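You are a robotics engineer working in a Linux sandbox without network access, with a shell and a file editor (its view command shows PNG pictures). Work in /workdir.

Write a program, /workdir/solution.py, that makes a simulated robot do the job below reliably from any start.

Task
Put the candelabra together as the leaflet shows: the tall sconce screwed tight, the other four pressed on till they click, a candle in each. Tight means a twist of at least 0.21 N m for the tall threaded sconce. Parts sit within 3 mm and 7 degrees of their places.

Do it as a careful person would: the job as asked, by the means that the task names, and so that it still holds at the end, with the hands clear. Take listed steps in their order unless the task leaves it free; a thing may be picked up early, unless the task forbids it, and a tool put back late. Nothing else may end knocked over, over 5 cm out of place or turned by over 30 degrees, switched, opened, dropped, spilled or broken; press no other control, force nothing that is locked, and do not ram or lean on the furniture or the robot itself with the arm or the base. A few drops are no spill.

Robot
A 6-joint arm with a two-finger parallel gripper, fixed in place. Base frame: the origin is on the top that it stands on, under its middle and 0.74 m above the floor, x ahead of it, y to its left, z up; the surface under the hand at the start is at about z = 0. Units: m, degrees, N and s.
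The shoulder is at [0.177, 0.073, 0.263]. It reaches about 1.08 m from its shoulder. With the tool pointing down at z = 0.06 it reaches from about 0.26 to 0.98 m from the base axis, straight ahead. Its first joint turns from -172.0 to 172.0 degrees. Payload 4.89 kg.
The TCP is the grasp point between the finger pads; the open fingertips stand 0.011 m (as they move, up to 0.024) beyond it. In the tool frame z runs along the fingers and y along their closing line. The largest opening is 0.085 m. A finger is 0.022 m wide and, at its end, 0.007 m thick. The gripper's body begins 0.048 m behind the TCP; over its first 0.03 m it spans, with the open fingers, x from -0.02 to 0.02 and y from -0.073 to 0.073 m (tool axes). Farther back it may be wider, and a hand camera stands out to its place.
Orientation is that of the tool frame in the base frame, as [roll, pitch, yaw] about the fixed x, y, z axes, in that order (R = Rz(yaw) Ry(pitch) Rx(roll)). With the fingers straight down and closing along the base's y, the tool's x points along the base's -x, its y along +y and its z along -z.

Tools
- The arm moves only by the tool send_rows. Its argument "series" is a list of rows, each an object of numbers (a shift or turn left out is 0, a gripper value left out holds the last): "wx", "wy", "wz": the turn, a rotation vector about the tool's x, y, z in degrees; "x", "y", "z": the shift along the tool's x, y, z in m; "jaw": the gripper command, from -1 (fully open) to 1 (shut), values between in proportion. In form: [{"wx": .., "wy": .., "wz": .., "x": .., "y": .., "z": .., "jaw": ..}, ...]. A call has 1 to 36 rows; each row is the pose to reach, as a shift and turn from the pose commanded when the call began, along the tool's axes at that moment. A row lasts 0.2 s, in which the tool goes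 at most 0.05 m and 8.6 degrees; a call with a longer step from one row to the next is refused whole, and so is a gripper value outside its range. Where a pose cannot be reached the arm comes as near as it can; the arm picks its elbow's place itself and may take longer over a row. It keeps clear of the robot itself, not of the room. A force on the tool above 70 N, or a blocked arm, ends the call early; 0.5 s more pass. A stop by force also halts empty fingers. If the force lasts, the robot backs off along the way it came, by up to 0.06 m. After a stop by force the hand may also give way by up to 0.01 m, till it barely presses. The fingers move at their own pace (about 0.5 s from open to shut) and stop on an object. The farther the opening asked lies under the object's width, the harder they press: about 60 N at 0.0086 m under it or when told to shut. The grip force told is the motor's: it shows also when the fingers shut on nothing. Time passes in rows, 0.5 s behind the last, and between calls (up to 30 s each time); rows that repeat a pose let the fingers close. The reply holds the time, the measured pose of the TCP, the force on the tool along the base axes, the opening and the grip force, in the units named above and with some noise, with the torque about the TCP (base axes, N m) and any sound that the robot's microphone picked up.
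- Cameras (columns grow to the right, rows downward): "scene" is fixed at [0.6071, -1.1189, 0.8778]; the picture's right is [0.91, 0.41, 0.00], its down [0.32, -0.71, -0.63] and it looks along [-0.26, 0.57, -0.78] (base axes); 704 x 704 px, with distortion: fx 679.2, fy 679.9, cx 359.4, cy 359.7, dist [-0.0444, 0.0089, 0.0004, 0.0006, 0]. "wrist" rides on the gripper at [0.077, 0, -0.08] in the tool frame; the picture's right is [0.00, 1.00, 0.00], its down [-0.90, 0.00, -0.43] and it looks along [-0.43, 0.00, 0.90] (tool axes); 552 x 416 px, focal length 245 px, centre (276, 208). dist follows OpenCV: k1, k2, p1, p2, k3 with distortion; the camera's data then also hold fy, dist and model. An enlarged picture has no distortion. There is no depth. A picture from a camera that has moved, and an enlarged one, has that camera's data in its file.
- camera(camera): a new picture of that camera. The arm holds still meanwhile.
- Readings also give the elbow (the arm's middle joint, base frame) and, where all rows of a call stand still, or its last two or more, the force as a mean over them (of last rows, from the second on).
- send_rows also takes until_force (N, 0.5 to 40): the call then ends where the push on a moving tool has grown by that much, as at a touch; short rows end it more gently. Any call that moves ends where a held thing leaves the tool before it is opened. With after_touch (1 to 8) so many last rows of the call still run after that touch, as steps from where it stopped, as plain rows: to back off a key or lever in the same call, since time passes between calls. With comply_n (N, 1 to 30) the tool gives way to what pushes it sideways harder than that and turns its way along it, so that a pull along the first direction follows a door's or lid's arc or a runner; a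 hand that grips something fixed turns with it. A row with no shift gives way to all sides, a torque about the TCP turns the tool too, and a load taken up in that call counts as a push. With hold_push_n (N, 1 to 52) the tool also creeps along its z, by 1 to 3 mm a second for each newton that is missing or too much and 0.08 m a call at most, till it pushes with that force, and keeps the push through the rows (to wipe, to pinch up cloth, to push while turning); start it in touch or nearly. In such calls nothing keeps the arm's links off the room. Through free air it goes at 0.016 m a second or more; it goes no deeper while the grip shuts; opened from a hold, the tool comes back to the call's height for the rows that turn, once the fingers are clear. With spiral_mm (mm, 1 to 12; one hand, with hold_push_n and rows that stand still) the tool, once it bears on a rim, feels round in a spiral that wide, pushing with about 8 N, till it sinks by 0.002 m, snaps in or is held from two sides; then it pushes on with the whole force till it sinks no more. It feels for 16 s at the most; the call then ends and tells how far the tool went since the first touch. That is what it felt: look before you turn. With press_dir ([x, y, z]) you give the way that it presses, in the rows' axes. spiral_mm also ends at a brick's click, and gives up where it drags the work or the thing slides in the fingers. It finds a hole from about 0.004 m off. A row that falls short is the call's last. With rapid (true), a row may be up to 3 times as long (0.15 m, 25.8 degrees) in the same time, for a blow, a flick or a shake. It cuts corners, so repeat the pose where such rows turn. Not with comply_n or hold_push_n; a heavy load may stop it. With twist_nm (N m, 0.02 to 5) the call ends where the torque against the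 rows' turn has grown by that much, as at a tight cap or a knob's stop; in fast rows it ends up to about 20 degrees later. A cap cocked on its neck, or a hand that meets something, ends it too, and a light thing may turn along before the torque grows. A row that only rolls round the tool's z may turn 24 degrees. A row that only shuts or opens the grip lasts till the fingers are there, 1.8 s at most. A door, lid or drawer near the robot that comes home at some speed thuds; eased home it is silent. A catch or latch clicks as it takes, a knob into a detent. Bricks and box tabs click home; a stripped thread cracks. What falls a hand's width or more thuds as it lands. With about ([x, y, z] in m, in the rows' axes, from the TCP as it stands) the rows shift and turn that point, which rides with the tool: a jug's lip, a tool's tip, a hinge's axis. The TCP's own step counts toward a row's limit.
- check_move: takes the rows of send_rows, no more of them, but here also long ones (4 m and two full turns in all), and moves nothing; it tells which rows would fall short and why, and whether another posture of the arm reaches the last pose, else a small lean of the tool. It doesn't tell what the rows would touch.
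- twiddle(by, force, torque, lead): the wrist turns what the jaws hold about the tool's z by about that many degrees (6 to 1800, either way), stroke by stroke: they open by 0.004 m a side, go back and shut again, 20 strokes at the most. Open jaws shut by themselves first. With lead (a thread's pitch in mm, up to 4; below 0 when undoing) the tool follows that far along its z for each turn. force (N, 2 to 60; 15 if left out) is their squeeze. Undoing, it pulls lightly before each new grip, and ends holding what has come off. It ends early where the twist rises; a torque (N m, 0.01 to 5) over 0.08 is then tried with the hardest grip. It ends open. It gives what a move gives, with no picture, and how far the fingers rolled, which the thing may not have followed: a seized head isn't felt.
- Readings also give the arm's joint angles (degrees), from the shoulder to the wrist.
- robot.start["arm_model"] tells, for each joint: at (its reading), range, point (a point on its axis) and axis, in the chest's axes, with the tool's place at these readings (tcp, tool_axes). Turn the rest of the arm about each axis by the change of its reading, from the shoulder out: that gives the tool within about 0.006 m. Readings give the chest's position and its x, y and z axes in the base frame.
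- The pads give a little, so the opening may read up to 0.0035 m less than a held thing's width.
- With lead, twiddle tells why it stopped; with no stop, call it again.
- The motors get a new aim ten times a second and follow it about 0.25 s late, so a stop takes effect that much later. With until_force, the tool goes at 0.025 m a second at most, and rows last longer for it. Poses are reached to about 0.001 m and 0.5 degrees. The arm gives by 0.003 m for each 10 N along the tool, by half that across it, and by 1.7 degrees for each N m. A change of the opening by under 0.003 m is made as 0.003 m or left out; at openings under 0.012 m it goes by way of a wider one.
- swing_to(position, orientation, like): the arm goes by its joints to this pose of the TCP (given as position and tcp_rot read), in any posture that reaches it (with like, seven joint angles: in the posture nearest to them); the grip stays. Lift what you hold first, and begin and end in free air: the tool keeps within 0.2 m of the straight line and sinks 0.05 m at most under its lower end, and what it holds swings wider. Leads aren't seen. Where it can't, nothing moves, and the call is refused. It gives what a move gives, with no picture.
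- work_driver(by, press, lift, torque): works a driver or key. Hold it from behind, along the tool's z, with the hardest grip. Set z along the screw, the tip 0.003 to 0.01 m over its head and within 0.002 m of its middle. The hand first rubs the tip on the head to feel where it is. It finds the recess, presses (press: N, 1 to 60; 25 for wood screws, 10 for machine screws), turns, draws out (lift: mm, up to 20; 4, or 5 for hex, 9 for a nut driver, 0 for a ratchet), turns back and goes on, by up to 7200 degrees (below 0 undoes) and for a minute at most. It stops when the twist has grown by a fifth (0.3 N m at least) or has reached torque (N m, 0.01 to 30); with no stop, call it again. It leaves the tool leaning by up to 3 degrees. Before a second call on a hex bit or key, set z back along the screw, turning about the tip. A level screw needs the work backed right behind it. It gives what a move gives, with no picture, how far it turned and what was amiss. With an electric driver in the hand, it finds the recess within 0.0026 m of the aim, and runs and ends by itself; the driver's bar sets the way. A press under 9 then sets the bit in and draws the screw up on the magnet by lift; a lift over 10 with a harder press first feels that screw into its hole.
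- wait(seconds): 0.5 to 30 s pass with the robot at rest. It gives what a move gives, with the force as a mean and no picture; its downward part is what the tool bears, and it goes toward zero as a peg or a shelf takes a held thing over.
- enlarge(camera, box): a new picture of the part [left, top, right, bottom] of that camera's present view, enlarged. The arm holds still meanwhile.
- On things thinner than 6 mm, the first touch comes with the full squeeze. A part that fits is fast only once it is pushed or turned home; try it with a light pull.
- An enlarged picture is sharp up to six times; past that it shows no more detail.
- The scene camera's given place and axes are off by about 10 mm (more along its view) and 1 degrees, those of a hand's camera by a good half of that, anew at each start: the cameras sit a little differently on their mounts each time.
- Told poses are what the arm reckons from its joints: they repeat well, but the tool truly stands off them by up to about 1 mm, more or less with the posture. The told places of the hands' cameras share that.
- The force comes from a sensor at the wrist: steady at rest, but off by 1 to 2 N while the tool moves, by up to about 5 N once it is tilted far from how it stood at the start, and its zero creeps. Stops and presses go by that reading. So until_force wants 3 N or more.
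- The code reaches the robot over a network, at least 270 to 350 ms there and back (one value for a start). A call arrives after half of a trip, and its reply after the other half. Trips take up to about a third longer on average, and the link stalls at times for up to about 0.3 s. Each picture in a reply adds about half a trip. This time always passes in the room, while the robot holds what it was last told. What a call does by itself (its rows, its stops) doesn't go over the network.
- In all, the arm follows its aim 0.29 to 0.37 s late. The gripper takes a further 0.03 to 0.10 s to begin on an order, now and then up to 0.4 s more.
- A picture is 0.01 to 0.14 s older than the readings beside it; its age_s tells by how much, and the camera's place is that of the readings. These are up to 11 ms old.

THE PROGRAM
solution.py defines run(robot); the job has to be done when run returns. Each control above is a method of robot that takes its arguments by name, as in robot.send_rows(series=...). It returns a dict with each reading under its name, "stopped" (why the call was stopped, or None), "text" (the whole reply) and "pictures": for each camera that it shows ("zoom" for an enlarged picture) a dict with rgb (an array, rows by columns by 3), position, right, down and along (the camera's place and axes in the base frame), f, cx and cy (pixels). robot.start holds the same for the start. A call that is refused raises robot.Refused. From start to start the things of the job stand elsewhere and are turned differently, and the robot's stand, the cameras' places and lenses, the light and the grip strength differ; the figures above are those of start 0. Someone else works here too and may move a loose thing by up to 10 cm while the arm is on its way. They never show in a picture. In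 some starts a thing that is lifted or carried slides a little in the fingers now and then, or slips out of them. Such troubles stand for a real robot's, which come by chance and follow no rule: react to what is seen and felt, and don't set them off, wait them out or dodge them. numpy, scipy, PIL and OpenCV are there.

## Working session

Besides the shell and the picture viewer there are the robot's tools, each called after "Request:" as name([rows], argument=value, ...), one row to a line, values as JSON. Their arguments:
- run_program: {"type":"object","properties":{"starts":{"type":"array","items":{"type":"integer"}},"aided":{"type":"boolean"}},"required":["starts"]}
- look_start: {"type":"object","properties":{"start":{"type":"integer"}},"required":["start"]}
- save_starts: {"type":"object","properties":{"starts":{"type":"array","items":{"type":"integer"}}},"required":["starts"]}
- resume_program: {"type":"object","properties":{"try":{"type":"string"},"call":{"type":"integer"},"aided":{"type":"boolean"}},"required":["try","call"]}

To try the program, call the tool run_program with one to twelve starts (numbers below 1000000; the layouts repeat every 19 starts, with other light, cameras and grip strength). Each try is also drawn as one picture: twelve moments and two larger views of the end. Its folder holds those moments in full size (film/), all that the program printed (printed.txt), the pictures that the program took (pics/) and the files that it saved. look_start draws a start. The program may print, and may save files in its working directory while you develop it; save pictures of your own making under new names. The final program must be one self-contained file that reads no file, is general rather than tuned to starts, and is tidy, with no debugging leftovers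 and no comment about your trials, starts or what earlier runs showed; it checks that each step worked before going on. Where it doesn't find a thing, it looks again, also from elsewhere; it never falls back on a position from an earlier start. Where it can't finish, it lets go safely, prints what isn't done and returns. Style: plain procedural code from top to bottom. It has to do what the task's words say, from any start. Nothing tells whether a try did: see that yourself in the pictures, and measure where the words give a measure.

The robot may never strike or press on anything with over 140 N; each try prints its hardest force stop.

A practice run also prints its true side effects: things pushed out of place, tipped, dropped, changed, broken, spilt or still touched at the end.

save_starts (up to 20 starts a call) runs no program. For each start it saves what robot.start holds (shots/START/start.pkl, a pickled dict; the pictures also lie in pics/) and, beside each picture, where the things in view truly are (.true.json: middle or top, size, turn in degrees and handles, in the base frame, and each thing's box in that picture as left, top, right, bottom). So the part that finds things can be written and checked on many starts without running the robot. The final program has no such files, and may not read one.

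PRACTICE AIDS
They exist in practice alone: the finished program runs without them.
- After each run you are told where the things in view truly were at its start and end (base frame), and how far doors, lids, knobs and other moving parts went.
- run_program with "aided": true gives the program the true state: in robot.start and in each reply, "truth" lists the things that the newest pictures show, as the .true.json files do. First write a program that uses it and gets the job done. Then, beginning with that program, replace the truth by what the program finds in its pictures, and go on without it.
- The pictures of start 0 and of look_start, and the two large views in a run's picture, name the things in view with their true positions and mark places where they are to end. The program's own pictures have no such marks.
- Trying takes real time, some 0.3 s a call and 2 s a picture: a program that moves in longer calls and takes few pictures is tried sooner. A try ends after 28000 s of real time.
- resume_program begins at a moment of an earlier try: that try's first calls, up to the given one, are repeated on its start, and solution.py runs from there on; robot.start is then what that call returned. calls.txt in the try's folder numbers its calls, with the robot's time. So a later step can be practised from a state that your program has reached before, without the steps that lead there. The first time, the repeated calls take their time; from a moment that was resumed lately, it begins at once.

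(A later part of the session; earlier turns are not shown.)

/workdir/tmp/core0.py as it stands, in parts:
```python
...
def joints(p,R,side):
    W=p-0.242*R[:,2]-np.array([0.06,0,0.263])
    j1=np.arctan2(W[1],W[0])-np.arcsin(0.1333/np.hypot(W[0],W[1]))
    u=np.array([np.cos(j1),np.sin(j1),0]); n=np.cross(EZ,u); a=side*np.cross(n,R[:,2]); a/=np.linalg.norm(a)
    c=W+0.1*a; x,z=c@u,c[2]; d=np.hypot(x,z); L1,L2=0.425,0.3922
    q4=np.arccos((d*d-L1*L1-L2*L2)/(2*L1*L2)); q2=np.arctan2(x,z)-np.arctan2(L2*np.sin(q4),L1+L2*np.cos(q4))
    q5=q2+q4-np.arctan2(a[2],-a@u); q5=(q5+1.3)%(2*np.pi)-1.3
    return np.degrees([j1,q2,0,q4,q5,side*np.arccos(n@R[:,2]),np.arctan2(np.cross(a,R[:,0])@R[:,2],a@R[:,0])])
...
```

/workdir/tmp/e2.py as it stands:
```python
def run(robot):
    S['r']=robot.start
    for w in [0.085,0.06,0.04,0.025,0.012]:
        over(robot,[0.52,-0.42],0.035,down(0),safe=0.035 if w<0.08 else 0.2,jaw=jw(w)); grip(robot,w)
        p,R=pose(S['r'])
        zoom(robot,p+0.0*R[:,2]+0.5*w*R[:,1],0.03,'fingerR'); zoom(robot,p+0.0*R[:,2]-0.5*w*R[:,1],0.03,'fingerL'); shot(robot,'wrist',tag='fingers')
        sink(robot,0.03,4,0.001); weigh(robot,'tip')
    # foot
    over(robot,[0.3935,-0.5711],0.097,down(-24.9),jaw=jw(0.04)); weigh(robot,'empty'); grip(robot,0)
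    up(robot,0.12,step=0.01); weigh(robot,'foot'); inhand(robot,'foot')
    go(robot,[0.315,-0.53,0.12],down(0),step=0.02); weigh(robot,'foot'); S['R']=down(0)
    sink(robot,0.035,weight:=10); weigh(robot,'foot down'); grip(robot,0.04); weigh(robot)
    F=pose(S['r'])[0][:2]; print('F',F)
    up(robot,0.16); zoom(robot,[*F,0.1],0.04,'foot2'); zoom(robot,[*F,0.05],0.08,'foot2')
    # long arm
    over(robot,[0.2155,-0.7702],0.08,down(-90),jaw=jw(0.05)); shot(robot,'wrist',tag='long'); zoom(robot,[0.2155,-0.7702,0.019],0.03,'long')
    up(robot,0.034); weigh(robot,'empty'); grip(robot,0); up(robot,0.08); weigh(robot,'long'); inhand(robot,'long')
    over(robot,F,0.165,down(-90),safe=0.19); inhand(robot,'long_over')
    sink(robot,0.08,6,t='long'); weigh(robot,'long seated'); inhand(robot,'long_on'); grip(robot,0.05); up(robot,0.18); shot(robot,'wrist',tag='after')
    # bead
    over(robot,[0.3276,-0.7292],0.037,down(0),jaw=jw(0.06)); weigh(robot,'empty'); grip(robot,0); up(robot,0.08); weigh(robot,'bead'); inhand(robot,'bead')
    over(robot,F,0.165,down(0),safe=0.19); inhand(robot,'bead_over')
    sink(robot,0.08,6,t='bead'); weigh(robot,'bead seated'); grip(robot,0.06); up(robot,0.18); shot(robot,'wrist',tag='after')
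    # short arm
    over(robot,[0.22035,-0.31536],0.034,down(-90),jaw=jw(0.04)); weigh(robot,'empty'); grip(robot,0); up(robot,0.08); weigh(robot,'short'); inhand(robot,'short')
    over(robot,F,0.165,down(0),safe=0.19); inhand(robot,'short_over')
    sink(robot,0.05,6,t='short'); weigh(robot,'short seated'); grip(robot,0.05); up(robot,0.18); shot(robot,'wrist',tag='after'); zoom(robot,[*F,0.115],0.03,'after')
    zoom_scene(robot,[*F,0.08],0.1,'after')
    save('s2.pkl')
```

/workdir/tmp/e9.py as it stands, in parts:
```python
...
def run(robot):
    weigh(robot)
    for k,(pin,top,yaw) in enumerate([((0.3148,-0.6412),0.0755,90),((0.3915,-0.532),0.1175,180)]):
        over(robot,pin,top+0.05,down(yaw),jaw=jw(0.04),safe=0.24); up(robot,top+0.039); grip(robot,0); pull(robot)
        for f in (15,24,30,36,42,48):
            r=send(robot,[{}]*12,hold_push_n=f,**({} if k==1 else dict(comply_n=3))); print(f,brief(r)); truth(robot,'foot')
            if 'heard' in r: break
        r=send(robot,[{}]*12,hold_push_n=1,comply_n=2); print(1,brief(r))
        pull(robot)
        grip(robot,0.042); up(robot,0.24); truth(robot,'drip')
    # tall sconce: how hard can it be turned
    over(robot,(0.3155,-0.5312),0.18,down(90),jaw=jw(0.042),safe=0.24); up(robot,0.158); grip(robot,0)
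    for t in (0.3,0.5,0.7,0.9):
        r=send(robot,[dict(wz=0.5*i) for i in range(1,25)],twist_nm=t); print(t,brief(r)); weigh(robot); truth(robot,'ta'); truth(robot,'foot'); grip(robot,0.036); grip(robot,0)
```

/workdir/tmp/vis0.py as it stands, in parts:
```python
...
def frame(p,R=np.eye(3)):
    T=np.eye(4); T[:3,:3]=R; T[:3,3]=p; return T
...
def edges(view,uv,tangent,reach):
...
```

```bash
cd /workdir; df -h . | tail -1; du -sh runs; mkdir -p src; cat > src/a_geometry.py <<'E'
"""Put the candelabra together: foot, long arm, bead, short arm, tall sconce, drip sconces, candles.

Parts are found by colour and measured by fitting their shapes to the edges in the wrist camera's
pictures. Every move is checked against a model of what stands on the table. Poses are 4 x 4
matrices in the base frame; a part's z runs up its axis from the middle of its underside.
"""
from types import SimpleNamespace as Record

import cv2
import numpy as np
from scipy.spatial.transform import Rotation

MM = 0.001
UP = np.array([0.0, 0.0, 1.0])


# ---------------------------------------------------------------- poses

def pose(position=(0, 0, 0), rotvec=(0, 0, 0)):
    """A pose, or a stack of poses, from positions and rotation vectors in radians."""
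    position, rotvec = np.broadcast_arrays(np.array(position, float), np.array(rotvec, float))
    T = np.zeros(position.shape[:-1] + (4, 4))
    T[..., :3, :3] = Rotation.from_rotvec(rotvec.copy()).as_matrix()
    T[..., :3, 3] = position
    T[..., 3, 3] = 1
    return T


def shift(x=0.0, y=0.0, z=0.0):
    return pose(np.stack(np.broadcast_arrays(x, y, z), -1))


def turn(axis, degrees):
    return pose(rotvec=np.multiply.outer(np.radians(degrees), np.eye(3)['xyz'.index(axis)]))


def inverse(T):
    return np.linalg.inv(T)


def apply(T, points):
    return points @ np.swapaxes(T[..., :3, :3], -1, -2) + T[..., None, :3, 3]


def rotvec_of(T):
    return Rotation.from_matrix(T[..., :3, :3]).as_rotvec()


def norm(vectors):
    return np.linalg.norm(vectors, axis=-1)


def dot(a, b):
    return np.sum(a * b, -1)


def angle_between(a, b):
    return np.degrees(np.arctan2(norm(np.cross(a, b)), dot(a, b)))


def grid(*ranges):
    """Every combination of the given values, as one flat array per range."""
    return [values.ravel() for values in np.meshgrid(*ranges, indexing='ij')]


# ---------------------------------------------------------------- shapes (sizes in mm)

def lathe(profile, x=0.0, sides=32):
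    """Rings of a turned body; the profile (radius, height) runs up its outside."""
    a = np.arange(sides) * 2 * np.pi / sides
    grow = 2 / (1 + np.cos(np.pi / sides))
    return MM * np.array([np.c_[x + grow * r * np.cos(a), grow * r * np.sin(a), np.full(sides, z)]
                          for r, z in profile])


def prism(profile, x=0.0, y=0.0):
    """Rings of a square-cornered body; the profile is (half length, half width, height)."""
    return MM * np.array([[[x + a, y + b, z], [x - a, y + b, z], [x - a, y - b, z], [x + a, y - b, z]]
                          for a, b, z in profile])


def cuboid(a, b, low, high, x=0.0, y=0.0):
    return prism([(0, 0, low), (a, b, low), (a, b, high), (0, 0, high)], x, y)


def make_mesh(*bodies):
    """Faces of the bodies, and their edges with the two faces that meet there."""
    quads, ends, faces, flat = [], [], [], []
    for rings in bodies:
        after = np.roll(rings, -1, 1)
        q = np.stack([rings[:-1], after[:-1], after[1:], rings[1:]], 2)
        ids = sum(map(len, quads)) + np.arange(q.shape[0] * q.shape[1]).reshape(q.shape[:2])
        quads.append(q.reshape(-1, 4, 3))
        flat.append(np.full(ids.size, 0.99 if rings.shape[1] == 4 else 0.5))
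        for axis, corner in ((0, 1), (1, 3)):
            ends.append(q[:, :, [0, corner]].reshape(-1, 2, 3))
            faces.append(np.c_[ids.ravel(), np.roll(ids, 1, axis).ravel()])
    quads, ends, faces, flat = map(np.concatenate, (quads, ends, faces, flat))
    normals = np.cross(quads[:, 2] - quads[:, 0], quads[:, 3] - quads[:, 1])
    normals /= norm(normals)[:, None] + 1e-15
    real = norm(ends[:, 0] - ends[:, 1]) > 1e-6
    ends, faces = ends[real], faces[real]
    corners = quads[:, 0]
    middle = (corners.min(0) + corners.max(0)) / 2
    return Record(quads=quads, normals=normals, ends=ends, faces=faces, corners=corners, middle=middle,
                  radius=norm(corners - middle).max(),
                  sharp=dot(normals[faces[:, 0]], normals[faces[:, 1]]) < flat[faces[:, 0]])


def rod(radius, low, high, x=0.0, y=0.0):
    """A solid for collision checks: middle, half sizes and the rounding of its upright edges."""
    return MM * np.array([x, y, (low + high) / 2, radius, radius, (high - low) / 2, radius])


def box(a, b, low, high, x=0.0, y=0.0):
    return MM * np.array([x, y, (low + high) / 2, a, b, (high - low) / 2, 0])


def solid_distance(solid, points):
    q = np.abs(points - solid[:3]) - solid[3:6]
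    x, y = q[..., 0] + solid[6], q[..., 1] + solid[6]
    side = np.hypot(np.maximum(x, 0), np.maximum(y, 0)) + np.minimum(np.maximum(x, y), 0) - solid[6]
    return np.hypot(np.maximum(side, 0), np.maximum(q[..., 2], 0)) + np.minimum(np.maximum(side, q[..., 2]), 0)


def solid_points(solid, spacing):
    """Points spread over the surface of a solid."""
    points = np.column_stack(grid(*[np.linspace(-1, 1, int(np.ceil(2 * h / spacing)) + 1) for h in solid[3:6]]))
    points = points[np.abs(points).max(1) == 1]
    if solid[6]:
        points[:, :2] *= (np.abs(points[:, :2]).max(1) / (norm(points[:, :2]) + 1e-9))[:, None]
    return solid[:3] + points * solid[3:6]


def cross_arm(name, half, pin):
    bar = prism([(6.35, 6.35, 0), (half, 12, 0), (half, 12, 10), (6.35, 6.35, 10), (6.35, 6.35, 0)])
    pins = [lathe([(0, 10), (2.8, 10), (2.8, 17), (0, 17)], x, 12) for x in (pin, -pin)]
    return Record(name=name, count=1, colour='iron', mesh=make_mesh(bar, *pins), pin=pin * MM,
                  solids=[box(half, 12, 0, 10), rod(3, 10, 17, pin), rod(3, 10, 17, -pin)],
                  width=24 * MM, band=(0, 10 * MM), rests=(0,), lift=12 * MM)


# For each part: the width and the band of heights where it is gripped, the tilts at which it rests
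# on a flat top, and how far it must rise straight up to come free.
FOOT = Record(
    name='foot', count=1, colour='iron', width=12 * MM, band=(60 * MM, 100 * MM), rests=(0,), lift=15 * MM,
    mesh=make_mesh(lathe([(0, 0), (75, 0), (75, 7.6), (45, 11), (22.5, 16.5), (11.3, 27.5), (16.9, 41.7),
                          (11.6, 49.6), (18, 52.7), (18, 56), (0, 56)], sides=48),
                   prism([(0, 0, 56), (6, 6, 56), (6, 6, 104), (3.5, 3.5, 108), (0, 0, 108)]),
                   lathe([(0, 108), (4, 108), (4, 119), (3, 120), (0, 120)], sides=16)),
    solids=[rod(75, 0, 10), rod(45, 10, 17), rod(19, 17, 56), box(6, 6, 56, 120)])
LONG_ARM = cross_arm('long arm', 122, 110)
SHORT_ARM = cross_arm('short arm', 88, 76)
BEAD = Record(
    name='bead', count=1, colour='oak', width=37.5 * MM, band=(6 * MM, 26 * MM), rests=(0, 90), lift=12 * MM,
    mesh=make_mesh(lathe([(9.9, 0), (13, 0), (17.9, 8), (19.1, 16), (17.9, 24), (13, 32), (9.9, 32), (9.9, 0)])),
    solids=[rod(19.1, 0, 32)])
TALL_SCONCE = Record(
    name='tall sconce', count=1, colour='brass', width=28.2 * MM, band=(14 * MM, 42 * MM), rests=(0, 90, 180),
    lift=12 * MM,
    mesh=make_mesh(lathe([(0, 12), (5, 12), (5, 0), (11.6, 0), (11.6, 4), (14.15, 8), (14.15, 42), (11.5, 42),
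                          (11.5, 21), (0, 21)])),
    solids=[rod(14.2, 0, 42)])
DRIP_SCONCE = Record(
    name='drip sconce', count=4, colour='brass', width=27.5 * MM, band=(14 * MM, 33 * MM),
    rests=(0, 47, 115, 180), lift=15 * MM,
    mesh=make_mesh(lathe([(0, 0), (11, 0), (11, 6.7), (22.8, 12), (22.8, 13), (13.6, 11), (13.6, 33), (11.85, 33),
                          (11.85, 12), (0, 12)])),
    solids=[rod(11, 0, 7), rod(23, 7, 13), rod(13.7, 13, 33)])
CANDLE = Record(
    name='candle', count=5, colour='wax', width=20.8 * MM, band=(66 * MM, 95 * MM), rests=(0, 90), lift=35 * MM,
    mesh=make_mesh(lathe([(0, 0), (10.4, 0), (10.4, 95), (8, 100.5), (3, 104), (0, 104)])),
    solids=[rod(10.4, 0, 110)])
PARTS = (FOOT, LONG_ARM, SHORT_ARM, CANDLE, DRIP_SCONCE, TALL_SCONCE, BEAD)

# The felt board with its candle rack (at its +x end) and pegs, the leaflet, and the robot's own stand.
BOARD = Record(
    name='board', mesh=make_mesh(cuboid(400, 125, 0, 9), cuboid(85, 55, 9, 35, 275, -52.5)),
    solids=[box(400, 125, 0, 9), box(86, 56, 9, 35, 275, -52.5)]
    + [rod(3, 9, 16, x, y) for x, y in ((-285, -10), (-205, -10), (-245, -85), (-325, -85))])
LEAFLET = Record(
    name='leaflet', mesh=make_mesh(prism([(0, 0, 0), (210, 96, 0), (210, 1, 265), (0, 0, 265)])),
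    solids=[box(212, 98 - 12 * k, 33.5 * k, 33.5 * (k + 1)) for k in range(8)])
STAND = Record(
    name='stand', mesh=make_mesh(cuboid(150, 160, 68, 102, 5, -59), lathe([(0, 102), (80, 102), (80, 330), (0, 330)], 60)),
    solids=[box(150, 160, 66, 103, 5, -59), rod(80, 103, 330, 60), rod(50, 103, 1200, -60, -180)])
E
cat > src/b_arm.py <<'E'


# ---------------------------------------------------------------- the arm and the hand

SHOULDER = np.array([0.06, 0.0, 0.263])
UPPER_ARM, FOREARM, ARM_OFFSET, WRIST_LINK, HAND_LENGTH = 0.425, 0.3922, 0.1333, 0.1, 0.242
JOINT_LOW = np.radians([-166, -90, 10, -60, 22, -170])
JOINT_HIGH = np.radians([166, 108, 157, 265, 158, 170])
OPEN = 0.085
CAMERA = shift(0.077, 0, -0.0795) @ turn('y', -25.48) @ turn('z', 90)


def joints_for(T):
    """The six joint angles for tool poses, elbow up; not a number where a pose is out of reach."""
    along, across = T[..., :3, 2], T[..., :3, 0]
    wrist = T[..., :3, 3] - HAND_LENGTH * along - SHOULDER
    with np.errstate(invalid='ignore', divide='ignore'):
        pan = np.arctan2(wrist[..., 1], wrist[..., 0]) - np.arcsin(ARM_OFFSET / norm(wrist[..., :2]))
        ahead = np.stack([np.cos(pan), np.sin(pan), 0 * pan], -1)
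        side = np.cross(UP, ahead)
        link = np.cross(side, along)
        link /= norm(link)[..., None]
        end = wrist + WRIST_LINK * link
        x, z = dot(end, ahead), end[..., 2]
        elbow = np.arccos((x * x + z * z - UPPER_ARM ** 2 - FOREARM ** 2) / (2 * UPPER_ARM * FOREARM))
        lift = np.arctan2(x, z) - np.arctan2(FOREARM * np.sin(elbow), UPPER_ARM + FOREARM * np.cos(elbow))
        pitch = lift + elbow - np.arctan2(link[..., 2], -dot(link, ahead))
        roll = np.arctan2(dot(np.cross(link, across), along), dot(link, across))
        return np.stack([pan, lift, elbow, pitch, np.arccos(dot(side, along)), roll], -1)


def in_reach(q, spare=0.0):
    return ((q > JOINT_LOW + np.radians(spare)) & (q < JOINT_HIGH - np.radians(spare))).all(-1)


def arm_frames(q):
    """Frames at the shoulder, the elbow, the two wrist joints and the TCP."""
    q = np.degrees(np.moveaxis(q, -1, 0))
    shoulder = pose(SHOULDER) @ turn('z', q[0]) @ turn('y', q[1])
    elbow = shoulder @ shift(z=UPPER_ARM) @ turn('y', q[2])
    first = elbow @ shift(z=FOREARM) @ turn('y', -q[3])
    second = first @ shift(WRIST_LINK, ARM_OFFSET) @ turn('x', 90 - q[4])
    return shoulder, elbow, first, second, second @ turn('z', -q[5]) @ turn('y', 180) @ shift(z=HAND_LENGTH)


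def link_points(q):
    """Points along the middles of the upper arm, the forearm and the wrist."""
    shoulder, elbow, first, second, _ = arm_frames(q)
    return np.concatenate([
        apply(shoulder, np.linspace([0, 0.138, 0.2], [0, 0.138, UPPER_ARM], 6)),
        apply(elbow, np.linspace([0, 0, 0], [0, 0, FOREARM], 10)),
        apply(first, np.linspace([0, 0, 0], [0, ARM_OFFSET, 0], 4)),
        apply(second, np.linspace([-WRIST_LINK, 0, 0], [0, 0, 0], 3)),
        apply(second, np.linspace([0, 0, 0], [0, 0, -0.07], 3))], -2)


def fingertip(width):
    """How far the fingertips stand beyond the TCP."""
    return MM * np.interp(width / MM, [12, 25, 40, 60, 85], [25.1, 25.0, 23.6, 19.8, 11.5])


def finger_solids(width):
    y, tip = width / MM / 2, fingertip(width) / MM
    return [solid for s in (1, -1) for solid in (box(11, 3.7, tip - 37.5, tip, 0, s * (y + 3.7)),
                                                 box(11, 3.3, tip - 45, tip - 7, 0, s * (y + 10.7)),
                                                 box(19, 15, tip - 62, tip - 37, 0, s * (y + 15)))]


BODY_SOLIDS = [box(20, 72, -95, -48), rod(42, -170, -82), box(16, 17, -122, -83, -40), box(16, 17, -116, -80, 81)]
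BODY_POINTS = np.concatenate([solid_points(solid, 16 * MM) for solid in BODY_SOLIDS])


def hand_points(width):
    """Points on the hand in the tool frame, and the gap that each should keep beyond the least."""
    fingers = np.concatenate([solid_points(solid, spacing * MM)
                              for solid, spacing in zip(finger_solids(width), (6, 8, 12) * 2)])
    points = np.concatenate([fingers, BODY_POINTS])
    return points, np.interp(fingertip(width) - points[:, 2], [0.03, 0.07], [0, 0.005])


def distance_to(things, points, cap=0.06):
    """Distance from points to the table and the given things, up to a cap."""
    gap = np.minimum(points[..., 2], cap)
    flat, least = points.reshape(-1, 3), gap.reshape(-1)
    for thing in things:
        local = (flat - thing.T[:3, 3]) @ thing.T[:3, :3]
        solids = np.array(thing.kind.solids)
        low, high = (solids[:, :3] - solids[:, 3:6]).min(0) - cap, (solids[:, :3] + solids[:, 3:6]).max(0) + cap
        near = np.flatnonzero(((local > low) & (local < high)).all(1))
        for solid in solids if len(near) else ():
            least[near] = np.minimum(least[near], solid_distance(solid, local[near]))
    return gap


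def load_points(kind):
    return np.concatenate([solid_points(solid, 14 * MM) for solid in kind.solids])


def clearance(things, poses, width, load=None):
    """For each tool pose the least gap from hand, arm and load (points in the tool frame) to the things."""
    q = joints_for(poses)
    good = in_reach(q)
    gap = np.full(len(poses), -1.0)
    if good.any():
        points, extra = hand_points(width)
        if load is not None:
            points, extra = np.concatenate([points, load]), np.r_[extra, np.zeros(len(load))]
        links = link_points(q[good])
        body = apply(poses[good], BODY_POINTS[::5])
        gap[good] = np.min([(distance_to(things, apply(poses[good], points)) - extra).min(1),
                            distance_to(things, links, 0.12).min(1) - 0.06,
                            norm(body[:, :, None] - links[:, None, :16]).min((1, 2)) - 0.06], 0)
    return gap


# ---------------------------------------------------------------- moving

def tool_pose(job):
    return pose(job.reading['position'], Rotation.from_euler('xyz', job.reading['tcp_rot'], degrees=True).as_rotvec())


def obstacles(job, *besides):
    return [thing for thing in job.things if not any(thing is other for other in (job.held, *besides))]


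def held_points(job):
    return apply(job.grasp, load_points(job.held.kind)) if job.held else None


def take_reading(job, reading):
    """Keep the newest reading, and notice when a held part has left the fingers."""
    job.reading = reading
    if job.held:
        job.held.T = tool_pose(job) @ job.grasp
        if reading['width'] < job.held.kind.width - 5 * MM or 'left the' in (reading['stopped'] or ''):
            lost, job.held = job.held, None
            forget(job, lost)
            raise RuntimeError(f'the {lost.kind.name} slipped out of the fingers')
    return reading


def send(job, rows, **options):
    return take_reading(job, job.robot.send_rows(series=rows, **options))


def set_fingers(job, width):
    send(job, [{'jaw': float(np.clip(1 - 2 * width / OPEN, -1, 1))}])


def rows_for(start, poses):
    steps = inverse(start) @ poses
    return [dict(zip(('x', 'y', 'z', 'wx', 'wy', 'wz'), map(float, values)))
            for values in np.c_[steps[:, :3, 3], np.degrees(rotvec_of(steps))]]


def straight_leg(start, end, count=200):
    share = np.linspace(0, 1, count)[:, None]
    return pose(share * (end - start)[:3, 3]) @ start @ pose(rotvec=share * rotvec_of(inverse(start) @ end))


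def joint_leg(start, end, count=500):
    return arm_frames(np.linspace(joints_for(start), joints_for(end), count))[-1]


def leg_rows(leg, step):
    """How many rows of at most this step (and a matching turn) it takes to reach each pose of a leg."""
    moves = inverse(leg[:-1]) @ leg[1:]
    return np.r_[0, np.cumsum(np.maximum(norm(moves[:, :3, 3]) / step, np.degrees(norm(rotvec_of(moves))) / 7))]


def follow(job, leg, step=0.04):
    """Go along a leg, starting and stopping softly."""
    rows = leg_rows(leg, step)
    calls = int(np.ceil(rows[-1] / 24 + 1e-9))
    for call in range(calls):
        count = int(np.ceil(rows[-1] / calls)) + 2
        pace = np.minimum(np.minimum(np.arange(count), np.arange(count)[::-1]) + 1, 3)
        at = (call + np.cumsum(pace) / pace.sum()) * rows[-1] / calls
        poses = leg[np.minimum(np.searchsorted(rows, at - 1e-9), len(leg) - 1)]
        reading = send(job, rows_for(tool_pose(job), poses))
        if reading['stopped'] or norm((tool_pose(job) - poses[-1])[:3, 3]) > 0.012:
            raise RuntimeError(f"a move fell short ({reading['stopped']})")


def settle_at(job, goal, within=0.45 * MM):
    """Go straight to a pose nearby and correct until the tool reads that pose."""
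    for _ in range(4):
        miss = inverse(tool_pose(job)) @ goal
        if norm(miss[:3, 3]) < within and np.degrees(norm(rotvec_of(miss))) < 0.5:
            break
        follow(job, straight_leg(tool_pose(job), goal), 0.02)


def feel_to(job, goal, force, **options):
    """Go slowly and straight towards a pose; tell whether a touch ended the move."""
    start = tool_pose(job)
    count = int(np.clip(np.ceil(norm((goal - start)[:3, 3]) / (4 * MM)), 1, 36))
    rows = rows_for(start, straight_leg(start, goal, count + 1)[1:])
    return bool(send(job, rows, until_force=force, **options)['stopped'])


def drawn_in(T):
    """The pose, brought towards the shoulder as far as it takes to be in reach."""
    inward = np.r_[(SHOULDER - T[:3, 3])[:2], 0]
    options = pose(np.outer(np.arange(0, 0.3, 0.02), inward / norm(inward))) @ T
    return options[np.argmax(in_reach(joints_for(options)))]


def find_route(job, start, goal, width, load):
    """Legs from start to goal: straight out, across by the joints as low as is clear, straight in."""
    things = obstacles(job)
    ends = clearance(things, np.array([start, goal]), width, load)
    needs = np.array([min(ends[0], 0.012), min(ends.min(), 0.02), min(ends[1], 0.012)]) - 1 * MM
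    low = min(start[2, 3], goal[2, 3])
    detours = [[(0, 0, max(height - T[2, 3], 0)) for T in (start, goal)] for height in low + np.arange(0, 0.4, 0.04)]
    detours += list(np.random.default_rng(0).uniform([-0.12, -0.12, 0], [0.12, 0.12, 0.25], (40, 2, 3)))
    for out, back in detours:
        first, last = drawn_in(pose(out) @ start), drawn_in(pose(back) @ goal)
        if not in_reach(joints_for(np.array([first, last]))).all():
            continue
        legs = [straight_leg(start, first), joint_leg(first, last), straight_leg(last, goal)]
        for leg, need in zip(legs, needs):
            rows = leg_rows(leg, 0.012)
            poses = leg[np.searchsorted(rows, np.arange(0, rows[-1], 1.0))]
            if len(poses) and (clearance(things, poses, width, load).min() < max(need, -0.004)
                               or np.abs(np.diff(joints_for(poses), axis=0)).max(initial=0) > 1):
                break
        else:
            return [leg for leg in legs if leg_rows(leg, 0.04)[-1] > 0.01]
    return None


def travel(job, goal):
    """Take the tool to a pose by a clear route; tell whether there was one."""
    legs = find_route(job, tool_pose(job), goal, job.reading['width'], held_points(job))
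    for leg in legs or ():
        follow(job, leg, 0.02 if job.held and job.held.kind is FOOT else 0.04)
    return legs is not None
E
cat src/a_geometry.py src/b_arm.py > tmp/lib.py; cat > tmp/t1.py <<'E'
import sys,time; sys.path.insert(0,'/workdir/tmp')
from lib import *
import core0
np.set_printoptions(suppress=True,precision=4,linewidth=200)
print(CAMERA)
T=shift(0.3,-0.5,0.1)@turn('z',30)@turn('y',200)
q=joints_for(T); print(np.degrees(q),core0.joints(T[:3,3],T[:3,:3],1)); print(np.abs(arm_frames(q)[-1]-T).max())
print(len(hand_points(0.04)[0]), [len(load_points(k)) for k in PARTS])
things=[Record(kind=STAND,T=pose()),Record(kind=BOARD,T=shift(0.295,-0.55)@turn('z',90)),Record(kind=LEAFLET,T=shift(0.013,-0.56)@turn('z',90)),Record(kind=FOOT,T=shift(0.3,-0.5,0.009))]+[Record(kind=CANDLE,T=shift(0.38,-0.335+0.06*k,0.013)) for k in range(3)]
job=Record(things=things,held=None)
A=shift(0.3,-0.8,0.08)@turn('y',180); B=shift(0.3,-0.25,0.1)@turn('z',100)@turn('y',180)
t=time.time(); legs=find_route(job,A,B,0.04,None); print(time.time()-t,[ (l[0][:3,3],l[-1][:3,3]) for l in legs])
t=time.time(); print(clearance(things,joint_leg(A,B,100),0.04)[::10],time.time()-t)
E
python3 tmp/t1.py
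```

```text
/dev/vda        252G  1.7G   80G   3% /
256M	runs
[[ 0.     -0.9027 -0.4302  0.077 ]
 [ 1.      0.      0.      0.    ]
 [ 0.     -0.4302  0.9027 -0.0795]
 [ 0.      0.      0.      1.    ]]
[ -69.7095   28.7014  114.6102  146.8242  109.7016 -100.3196] [ -69.7095   28.7014    0.      114.6102  146.8242  109.7016 -100.3196]
3.3306690738754696e-16
870 [496, 130, 100, 74, 94, 56, 56]
0.13309168815612793 [(array([ 0.3 , -0.8 ,  0.08]), array([ 0.3 , -0.8 ,  0.16])), (array([ 0.3 , -0.8 ,  0.16]), array([ 0.3 , -0.25,  0.16])), (array([ 0.3 , -0.25,  0.16]), array([ 0.3 , -0.25,  0.1 ]))]
[0.0407 0.0522 0.055  0.055  0.0466 0.0094 0.0012 0.0449 0.0168 0.0064] 0.07601046562194824
```

```bash
cd /workdir; cat > src/c_vision.py <<'E'


# ---------------------------------------------------------------- pictures

def make_view(job, picture):
    """A wrist picture with its camera's told pose and the hand as it stood."""
    tool = tool_pose(job)
    told = pose(picture['position'], rotvec_of(np.c_[picture['right'], picture['down'], picture['along']]))
    job.told_offsets.append((told - tool @ CAMERA)[:3, 3])
    told[:3, 3] -= np.median(job.told_offsets, 0)
    return Record(rgb=picture['rgb'], told=told, tool=tool, f=picture['f'], width=job.reading['width'],
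                  centre=np.array([picture['cx'], picture['cy']]) - 0.5,
                  smooth=cv2.GaussianBlur(picture['rgb'].astype(np.float32), (0, 0), 0.9))


def project(view, camera, points):
    local = apply(inverse(camera), points)
    return local[..., :2] / np.maximum(local[..., 2:], 0.005) * view.f + view.centre


def photograph(job, target, radius):
    """An enlarged wrist picture of a ball round the target."""
    lens = job.robot.start['pictures']['wrist']
    height, width = lens['rgb'].shape[:2]
    x, y, z = apply(inverse(tool_pose(job) @ CAMERA @ job.mount), target)[0]
    half = np.array([width / height, 1]) * np.clip(lens['f'] * radius * norm([x, y, z]) / z ** 2, height / 12, height / 2)
    middle = np.clip([lens['cx'] + lens['f'] * x / z, lens['cy'] + lens['f'] * y / z], half, [width, height] - half)
    reply = job.robot.enlarge(camera='wrist', box=[int(round(edge)) for edge in (*(middle - half), *(middle + half))])
    return make_view(job, reply['pictures']['zoom'])


def hidden(mesh, eye, points):
    """Which points the mesh hides from the eye, all in the mesh's frame."""
    rays, centre = points - eye, mesh.middle - eye
    near = norm(np.cross(rays, centre)) < mesh.radius * norm(rays)
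    if near.any():
        quads = mesh.quads - eye
        offset = dot(quads[:, 0], mesh.normals)
        front, rays = offset < 0, rays[near]
        hit = (rays @ mesh.normals[front].T) * (1 - 0.6 * MM / norm(rays))[:, None] < offset[front]
        for k in range(4):
            hit &= rays @ np.cross(quads[front, k], quads[front, (k + 1) % 4]).T <= 1e-12
        near[near] = hit.any(1)
    return near


def hand_thing(view):
    bodies = [cuboid(*s[3:5], s[2] - s[5], s[2] + s[5], *s[:2]) for s in np.array(finger_solids(view.width)) / MM]
    return Record(kind=Record(mesh=make_mesh(*bodies, cuboid(20, 72, -95, -48))), T=view.tool)


def look_at(job, target, radius, distance=None, unlike=(), tilts=(0, -15, 15, -30, 30, -45, 45)):
    """Bring the camera to where it sees a ball round the target, from another side than the given views."""
    distance = distance or max(0.19, radius / 0.36)
    off_axis = np.clip(np.radians(30) - np.arctan(radius / distance), np.radians(8), np.radians(20))
    aim = CAMERA[:3, 3] + distance * np.array([-np.sin(off_axis), 0, np.cos(off_axis)])
    yaw, tilt, extra = grid(np.arange(0, 360, 20), tilts, (0, 0.05, 0.12))
    poses = pose(target) @ turn('z', yaw) @ turn('y', 180 + tilt) @ pose(-aim) @ shift(z=-extra)
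    eyes, q = (poses @ CAMERA)[:, :3, 3], joints_for(poses)
    cost = np.abs(q - joints_for(tool_pose(job))) @ [1, 1, 1, 0.6, 0.6, 0.3] + np.abs(tilt) / 20 + 20 * extra
    for view in unlike:
        cost += np.maximum(0, 32 - angle_between(eyes - target, view.told[:3, 3] - target)) / 4
    others = [thing for thing in obstacles(job) if distance_to([thing], target[None] + UP * 1e-6)[0] > 0.4 * min(radius, 0.02)
              or thing.kind in (STAND, LEAFLET)]
    sight = target + (eyes - target)[:, None] * np.linspace(0.1, 0.9, 30)[:, None]
    cost += 150 * np.maximum(0, min(radius, 0.03) - distance_to(others, sight).min(1))
    cost[~in_reach(q, 2)] = np.inf
    order = np.argsort(cost)[:np.isfinite(cost).sum()]
    for batch in np.array_split(order, len(order) // 20 + 1):
        clear = clearance(obstacles(job), poses[batch], job.reading['width'], held_points(job)) > 0.022
        for k in batch[clear][:3]:
            if travel(job, poses[k]):
                return photograph(job, target, radius)
    return None
E
cat > tmp/x_collect.py <<'E'

import pickle
def forget(job, t): pass
KIND={'iron candelabra foot':FOOT,'long cross arm':LONG_ARM,'short cross arm':SHORT_ARM,'short red candle':CANDLE,'oak spacer bead':BEAD,'drip sconce':DRIP_SCONCE,'tall threaded sconce':TALL_SCONCE}
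def run(robot):
    job=Record(robot=robot,reading=robot.start,held=None,mount=pose(),told_offsets=[],things=[Record(kind=STAND,T=pose())])
    tr=TRUTH[min(range(19),key=lambda s:norm(np.array(TRUTH[s]['pos'])-robot.start['position']))] if 0 else None
    ts=robot.start['truth']; ts=ts['things'] if isinstance(ts,dict) else ts
    cs=np.array([t['centre'] for t in ts if 'candle' in t['name']]); yaw=[t['yaw'] for t in ts if 'candle' in t['name']][0]
    print(len(ts),len(cs),yaw)
    B=pose([*cs.mean(0)[:2],0])@turn('z',yaw)@shift(-0.275,0.059)
    if len(cs)<5: print('few candles')
    job.things+=[Record(kind=BOARD,T=B),Record(kind=LEAFLET,T=B@shift(-0.01,0.28))]
    parts=[]
    for t in ts:
        if t['name'] in KIND:
            k=KIND[t['name']]; parts.append(Record(kind=k,T=pose([*t['centre'][:2],t['foot_top_z'][0]])@turn('z',t['yaw']),c=np.array(t['centre'])))
    job.things+=parts
    out=[]
    def keep(tag,v):
        if v is None: print('no view',tag); return
        out.append(dict(tag=tag,rgb=v.rgb,told=v.told,tool=v.tool,f=v.f,width=v.width,centre=v.centre)); return v
    T=tool_pose(job); follow(job,straight_leg(T,shift(z=0.42-T[2,3])@T))
    keep('over',look_at(job,apply(B,np.array([0,0.03,0]))[0],0.45,0.72))
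    r=robot.camera(camera='wrist'); keep('overfull',make_view(job,r['pictures']['wrist'])); tw=r['truth']
    r=robot.camera(camera='scene'); tsc=r['truth']; scene=r['pictures']['scene']
    foot=[p for p in parts if p.kind is FOOT][0]; vs=[]
    for tilts in [(0,)]*4+[(-25,),(25,),(-25,),(25,)]:
        v=keep('cal',look_at(job,foot.c-UP*0.02,0.095,0.25,vs,tilts))
        if v: vs.append(v)
    for x,y in ((-0.33,0.03),(0,0.03),(0.33,0.03),(0.33,-0.24),(0,-0.24),(-0.33,-0.24)):
        keep('tile',look_at(job,apply(B,np.array([x,y,0]))[0],0.2,0.5))
    seen={}
    for p in parts:
        seen[p.kind.name]=seen.get(p.kind.name,0)+1
        if p.kind is FOOT or seen[p.kind.name]>(2 if p.kind is DRIP_SCONCE else 1): continue
        vs=[]
        for k in range(2):
            v=keep(p.kind.name,look_at(job,p.c,p.kind.mesh.radius+0.012,None,vs))
            if v: vs.append(v); out[-1]['c']=p.c
    pickle.dump(dict(views=out,truth=ts,tw=tw,tsc=tsc,scene=scene,B=B,offs=job.told_offsets),open('data.pkl','wb'))
E
cat src/a_geometry.py src/b_arm.py src/c_vision.py tmp/x_collect.py > solution.py; python3 -c "
import pickle;d=pickle.load(open('shots/0/start.pkl','rb'));print(d.keys(),d['pictures']['wrist'].keys(),d['pictures']['scene'].keys())"
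```

```text
dict_keys(['stopped', 'text', 'time_s', 'position', 'tcp_rot', 'ft_force', 'torque', 'width', 'grasp_force', 'joint angles', 'elbow', 'chest position', 'chest axes', 'pictures', 'arm_model']) dict_keys(['position', 'right', 'down', 'along', 'f', 'cx', 'cy', 'age_s', 'rgb']) dict_keys(['position', 'right', 'down', 'along', 'f', 'cx', 'cy', 'fy', 'dist', 'model', 'age_s', 'rgb'])
```

Request:
run_program(starts=[13,15], aided=true)

```text
start 13: the program ran to its end; ended at 142 s after 65 calls; force stops 0; side effects: none; picture: runs/019_start13/film.png
truly, at the start (base frame, m): iron candelabra foot middle [0.365, -0.402, 0.069], turned 151.0 degrees; long cross arm middle [0.162, -0.71, 0.018], turned 80.0 degrees; short red candle middle [0.33, -0.235, 0.068], turned 90.0 degrees; short red candle middle [0.33, -0.175, 0.068], turned 90.0 degrees; short cross arm middle [0.17, -0.215, 0.018], turned 90.0 degrees; short red candle middle [0.33, -0.115, 0.068], turned 90.0 degrees; short red candle middle [0.265, -0.205, 0.068], turned 90.0 degrees; oak spacer bead middle [0.25, -0.65, 0.025], turned 90.0 degrees; short red candle middle [0.265, -0.145, 0.068], turned 90.0 degrees; drip sconce middle [0.252, -0.777, 0.026], turned -39.0 degrees; drip sconce middle [0.35, -0.79, 0.026], turned 41.0 degrees; drip sconce middle [0.396, -0.686, 0.017], turned 48.0 degrees; drip sconce middle [0.338, -0.568, 0.026], turned -70.0 degrees; tall threaded sconce middle [0.213, -0.165, 0.024], turned -55.0 degrees; blue felt board middle [0.245, -0.45, 0.018], turned 90.0 degrees; candelabra leaflet middle [-0.005, -0.434, 0.133], turned 87.0 degrees
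truly, at the end (base frame, m): iron candelabra foot middle [0.365, -0.402, 0.069], turned 151.0 degrees; long cross arm middle [0.162, -0.71, 0.018], turned 80.0 degrees; short red candle middle [0.33, -0.235, 0.068], turned 90.0 degrees; short red candle middle [0.33, -0.175, 0.068], turned 90.0 degrees; short cross arm middle [0.17, -0.215, 0.018], turned 90.0 degrees; short red candle middle [0.33, -0.115, 0.068], turned 90.0 degrees; short red candle middle [0.265, -0.205, 0.068], turned 90.0 degrees; oak spacer bead middle [0.25, -0.65, 0.025], turned 90.0 degrees; short red candle middle [0.265, -0.145, 0.068], turned 90.0 degrees; drip sconce middle [0.252, -0.777, 0.026], turned -39.0 degrees; drip sconce middle [0.35, -0.79, 0.026], turned 41.0 degrees; drip sconce middle [0.396, -0.686, 0.017], turned 48.0 degrees; drip sconce middle [0.338, -0.568, 0.026], turned -70.0 degrees; tall threaded sconce middle [0.213, -0.165, 0.024], turned -55.0 degrees; blue felt board middle [0.245, -0.45, 0.018], turned 90.0 degrees; candelabra leaflet middle [-0.005, -0.434, 0.133], turned 87.0 degrees
16 5 90.0

start 15: the program ran to its end; ended at 143 s after 65 calls; force stops 0; side effects: none; picture: runs/019_start15/film.png
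truly, at the start (base frame, m): iron candelabra foot middle [0.621, 0.175, 0.069], turned -140.0 degrees; long cross arm middle [0.35, 0.076, 0.018], turned -137.0 degrees; short red candle middle [0.81, 0.272, 0.068], turned 45.0 degrees; short red candle middle [0.852, 0.315, 0.068], turned 45.0 degrees; short cross arm middle [0.711, 0.4, 0.018], turned 45.0 degrees; short red candle middle [0.894, 0.357, 0.068], turned 45.0 degrees; short red candle middle [0.785, 0.339, 0.068], turned 45.0 degrees; oak spacer bead middle [0.621, -0.056, 0.016], turned 118.0 degrees; short red candle middle [0.827, 0.382, 0.068], turned 45.0 degrees; drip sconce middle [0.449, -0.144, 0.026], turned -125.0 degrees; drip sconce middle [0.358, -0.066, 0.026], turned -138.0 degrees; drip sconce middle [0.506, -0.084, 0.026], turned -87.0 degrees; drip sconce middle [0.528, 0.079, 0.026], turned -33.0 degrees; tall threaded sconce middle [0.78, 0.395, 0.024], turned 23.0 degrees; candelabra leaflet middle [0.425, 0.399, 0.133], turned 47.0 degrees
truly, at the end (base frame, m): iron candelabra foot middle [0.621, 0.175, 0.069], turned -140.0 degrees; long cross arm middle [0.35, 0.076, 0.018], turned -137.0 degrees; short red candle middle [0.81, 0.272, 0.068], turned 45.0 degrees; short red candle middle [0.852, 0.315, 0.068], turned 45.0 degrees; short cross arm middle [0.711, 0.4, 0.018], turned 45.0 degrees; short red candle middle [0.894, 0.357, 0.068], turned 45.0 degrees; short red candle middle [0.785, 0.339, 0.068], turned 45.0 degrees; oak spacer bead middle [0.621, -0.056, 0.016], turned 118.0 degrees; short red candle middle [0.827, 0.382, 0.068], turned 45.0 degrees; drip sconce middle [0.449, -0.144, 0.026], turned -125.0 degrees; drip sconce middle [0.358, -0.066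, 0.026], turned -138.0 degrees; drip sconce middle [0.506, -0.084, 0.026], turned -87.0 degrees; drip sconce middle [0.528, 0.079, 0.026], turned -33.0 degrees; tall threaded sconce middle [0.78, 0.395, 0.024], turned 23.0 degrees; blue felt board middle [0.598, 0.18, 0.018], turned 45.0 degrees; candelabra leaflet middle [0.425, 0.399, 0.133], turned 47.0 degrees
15 5 45.0
```

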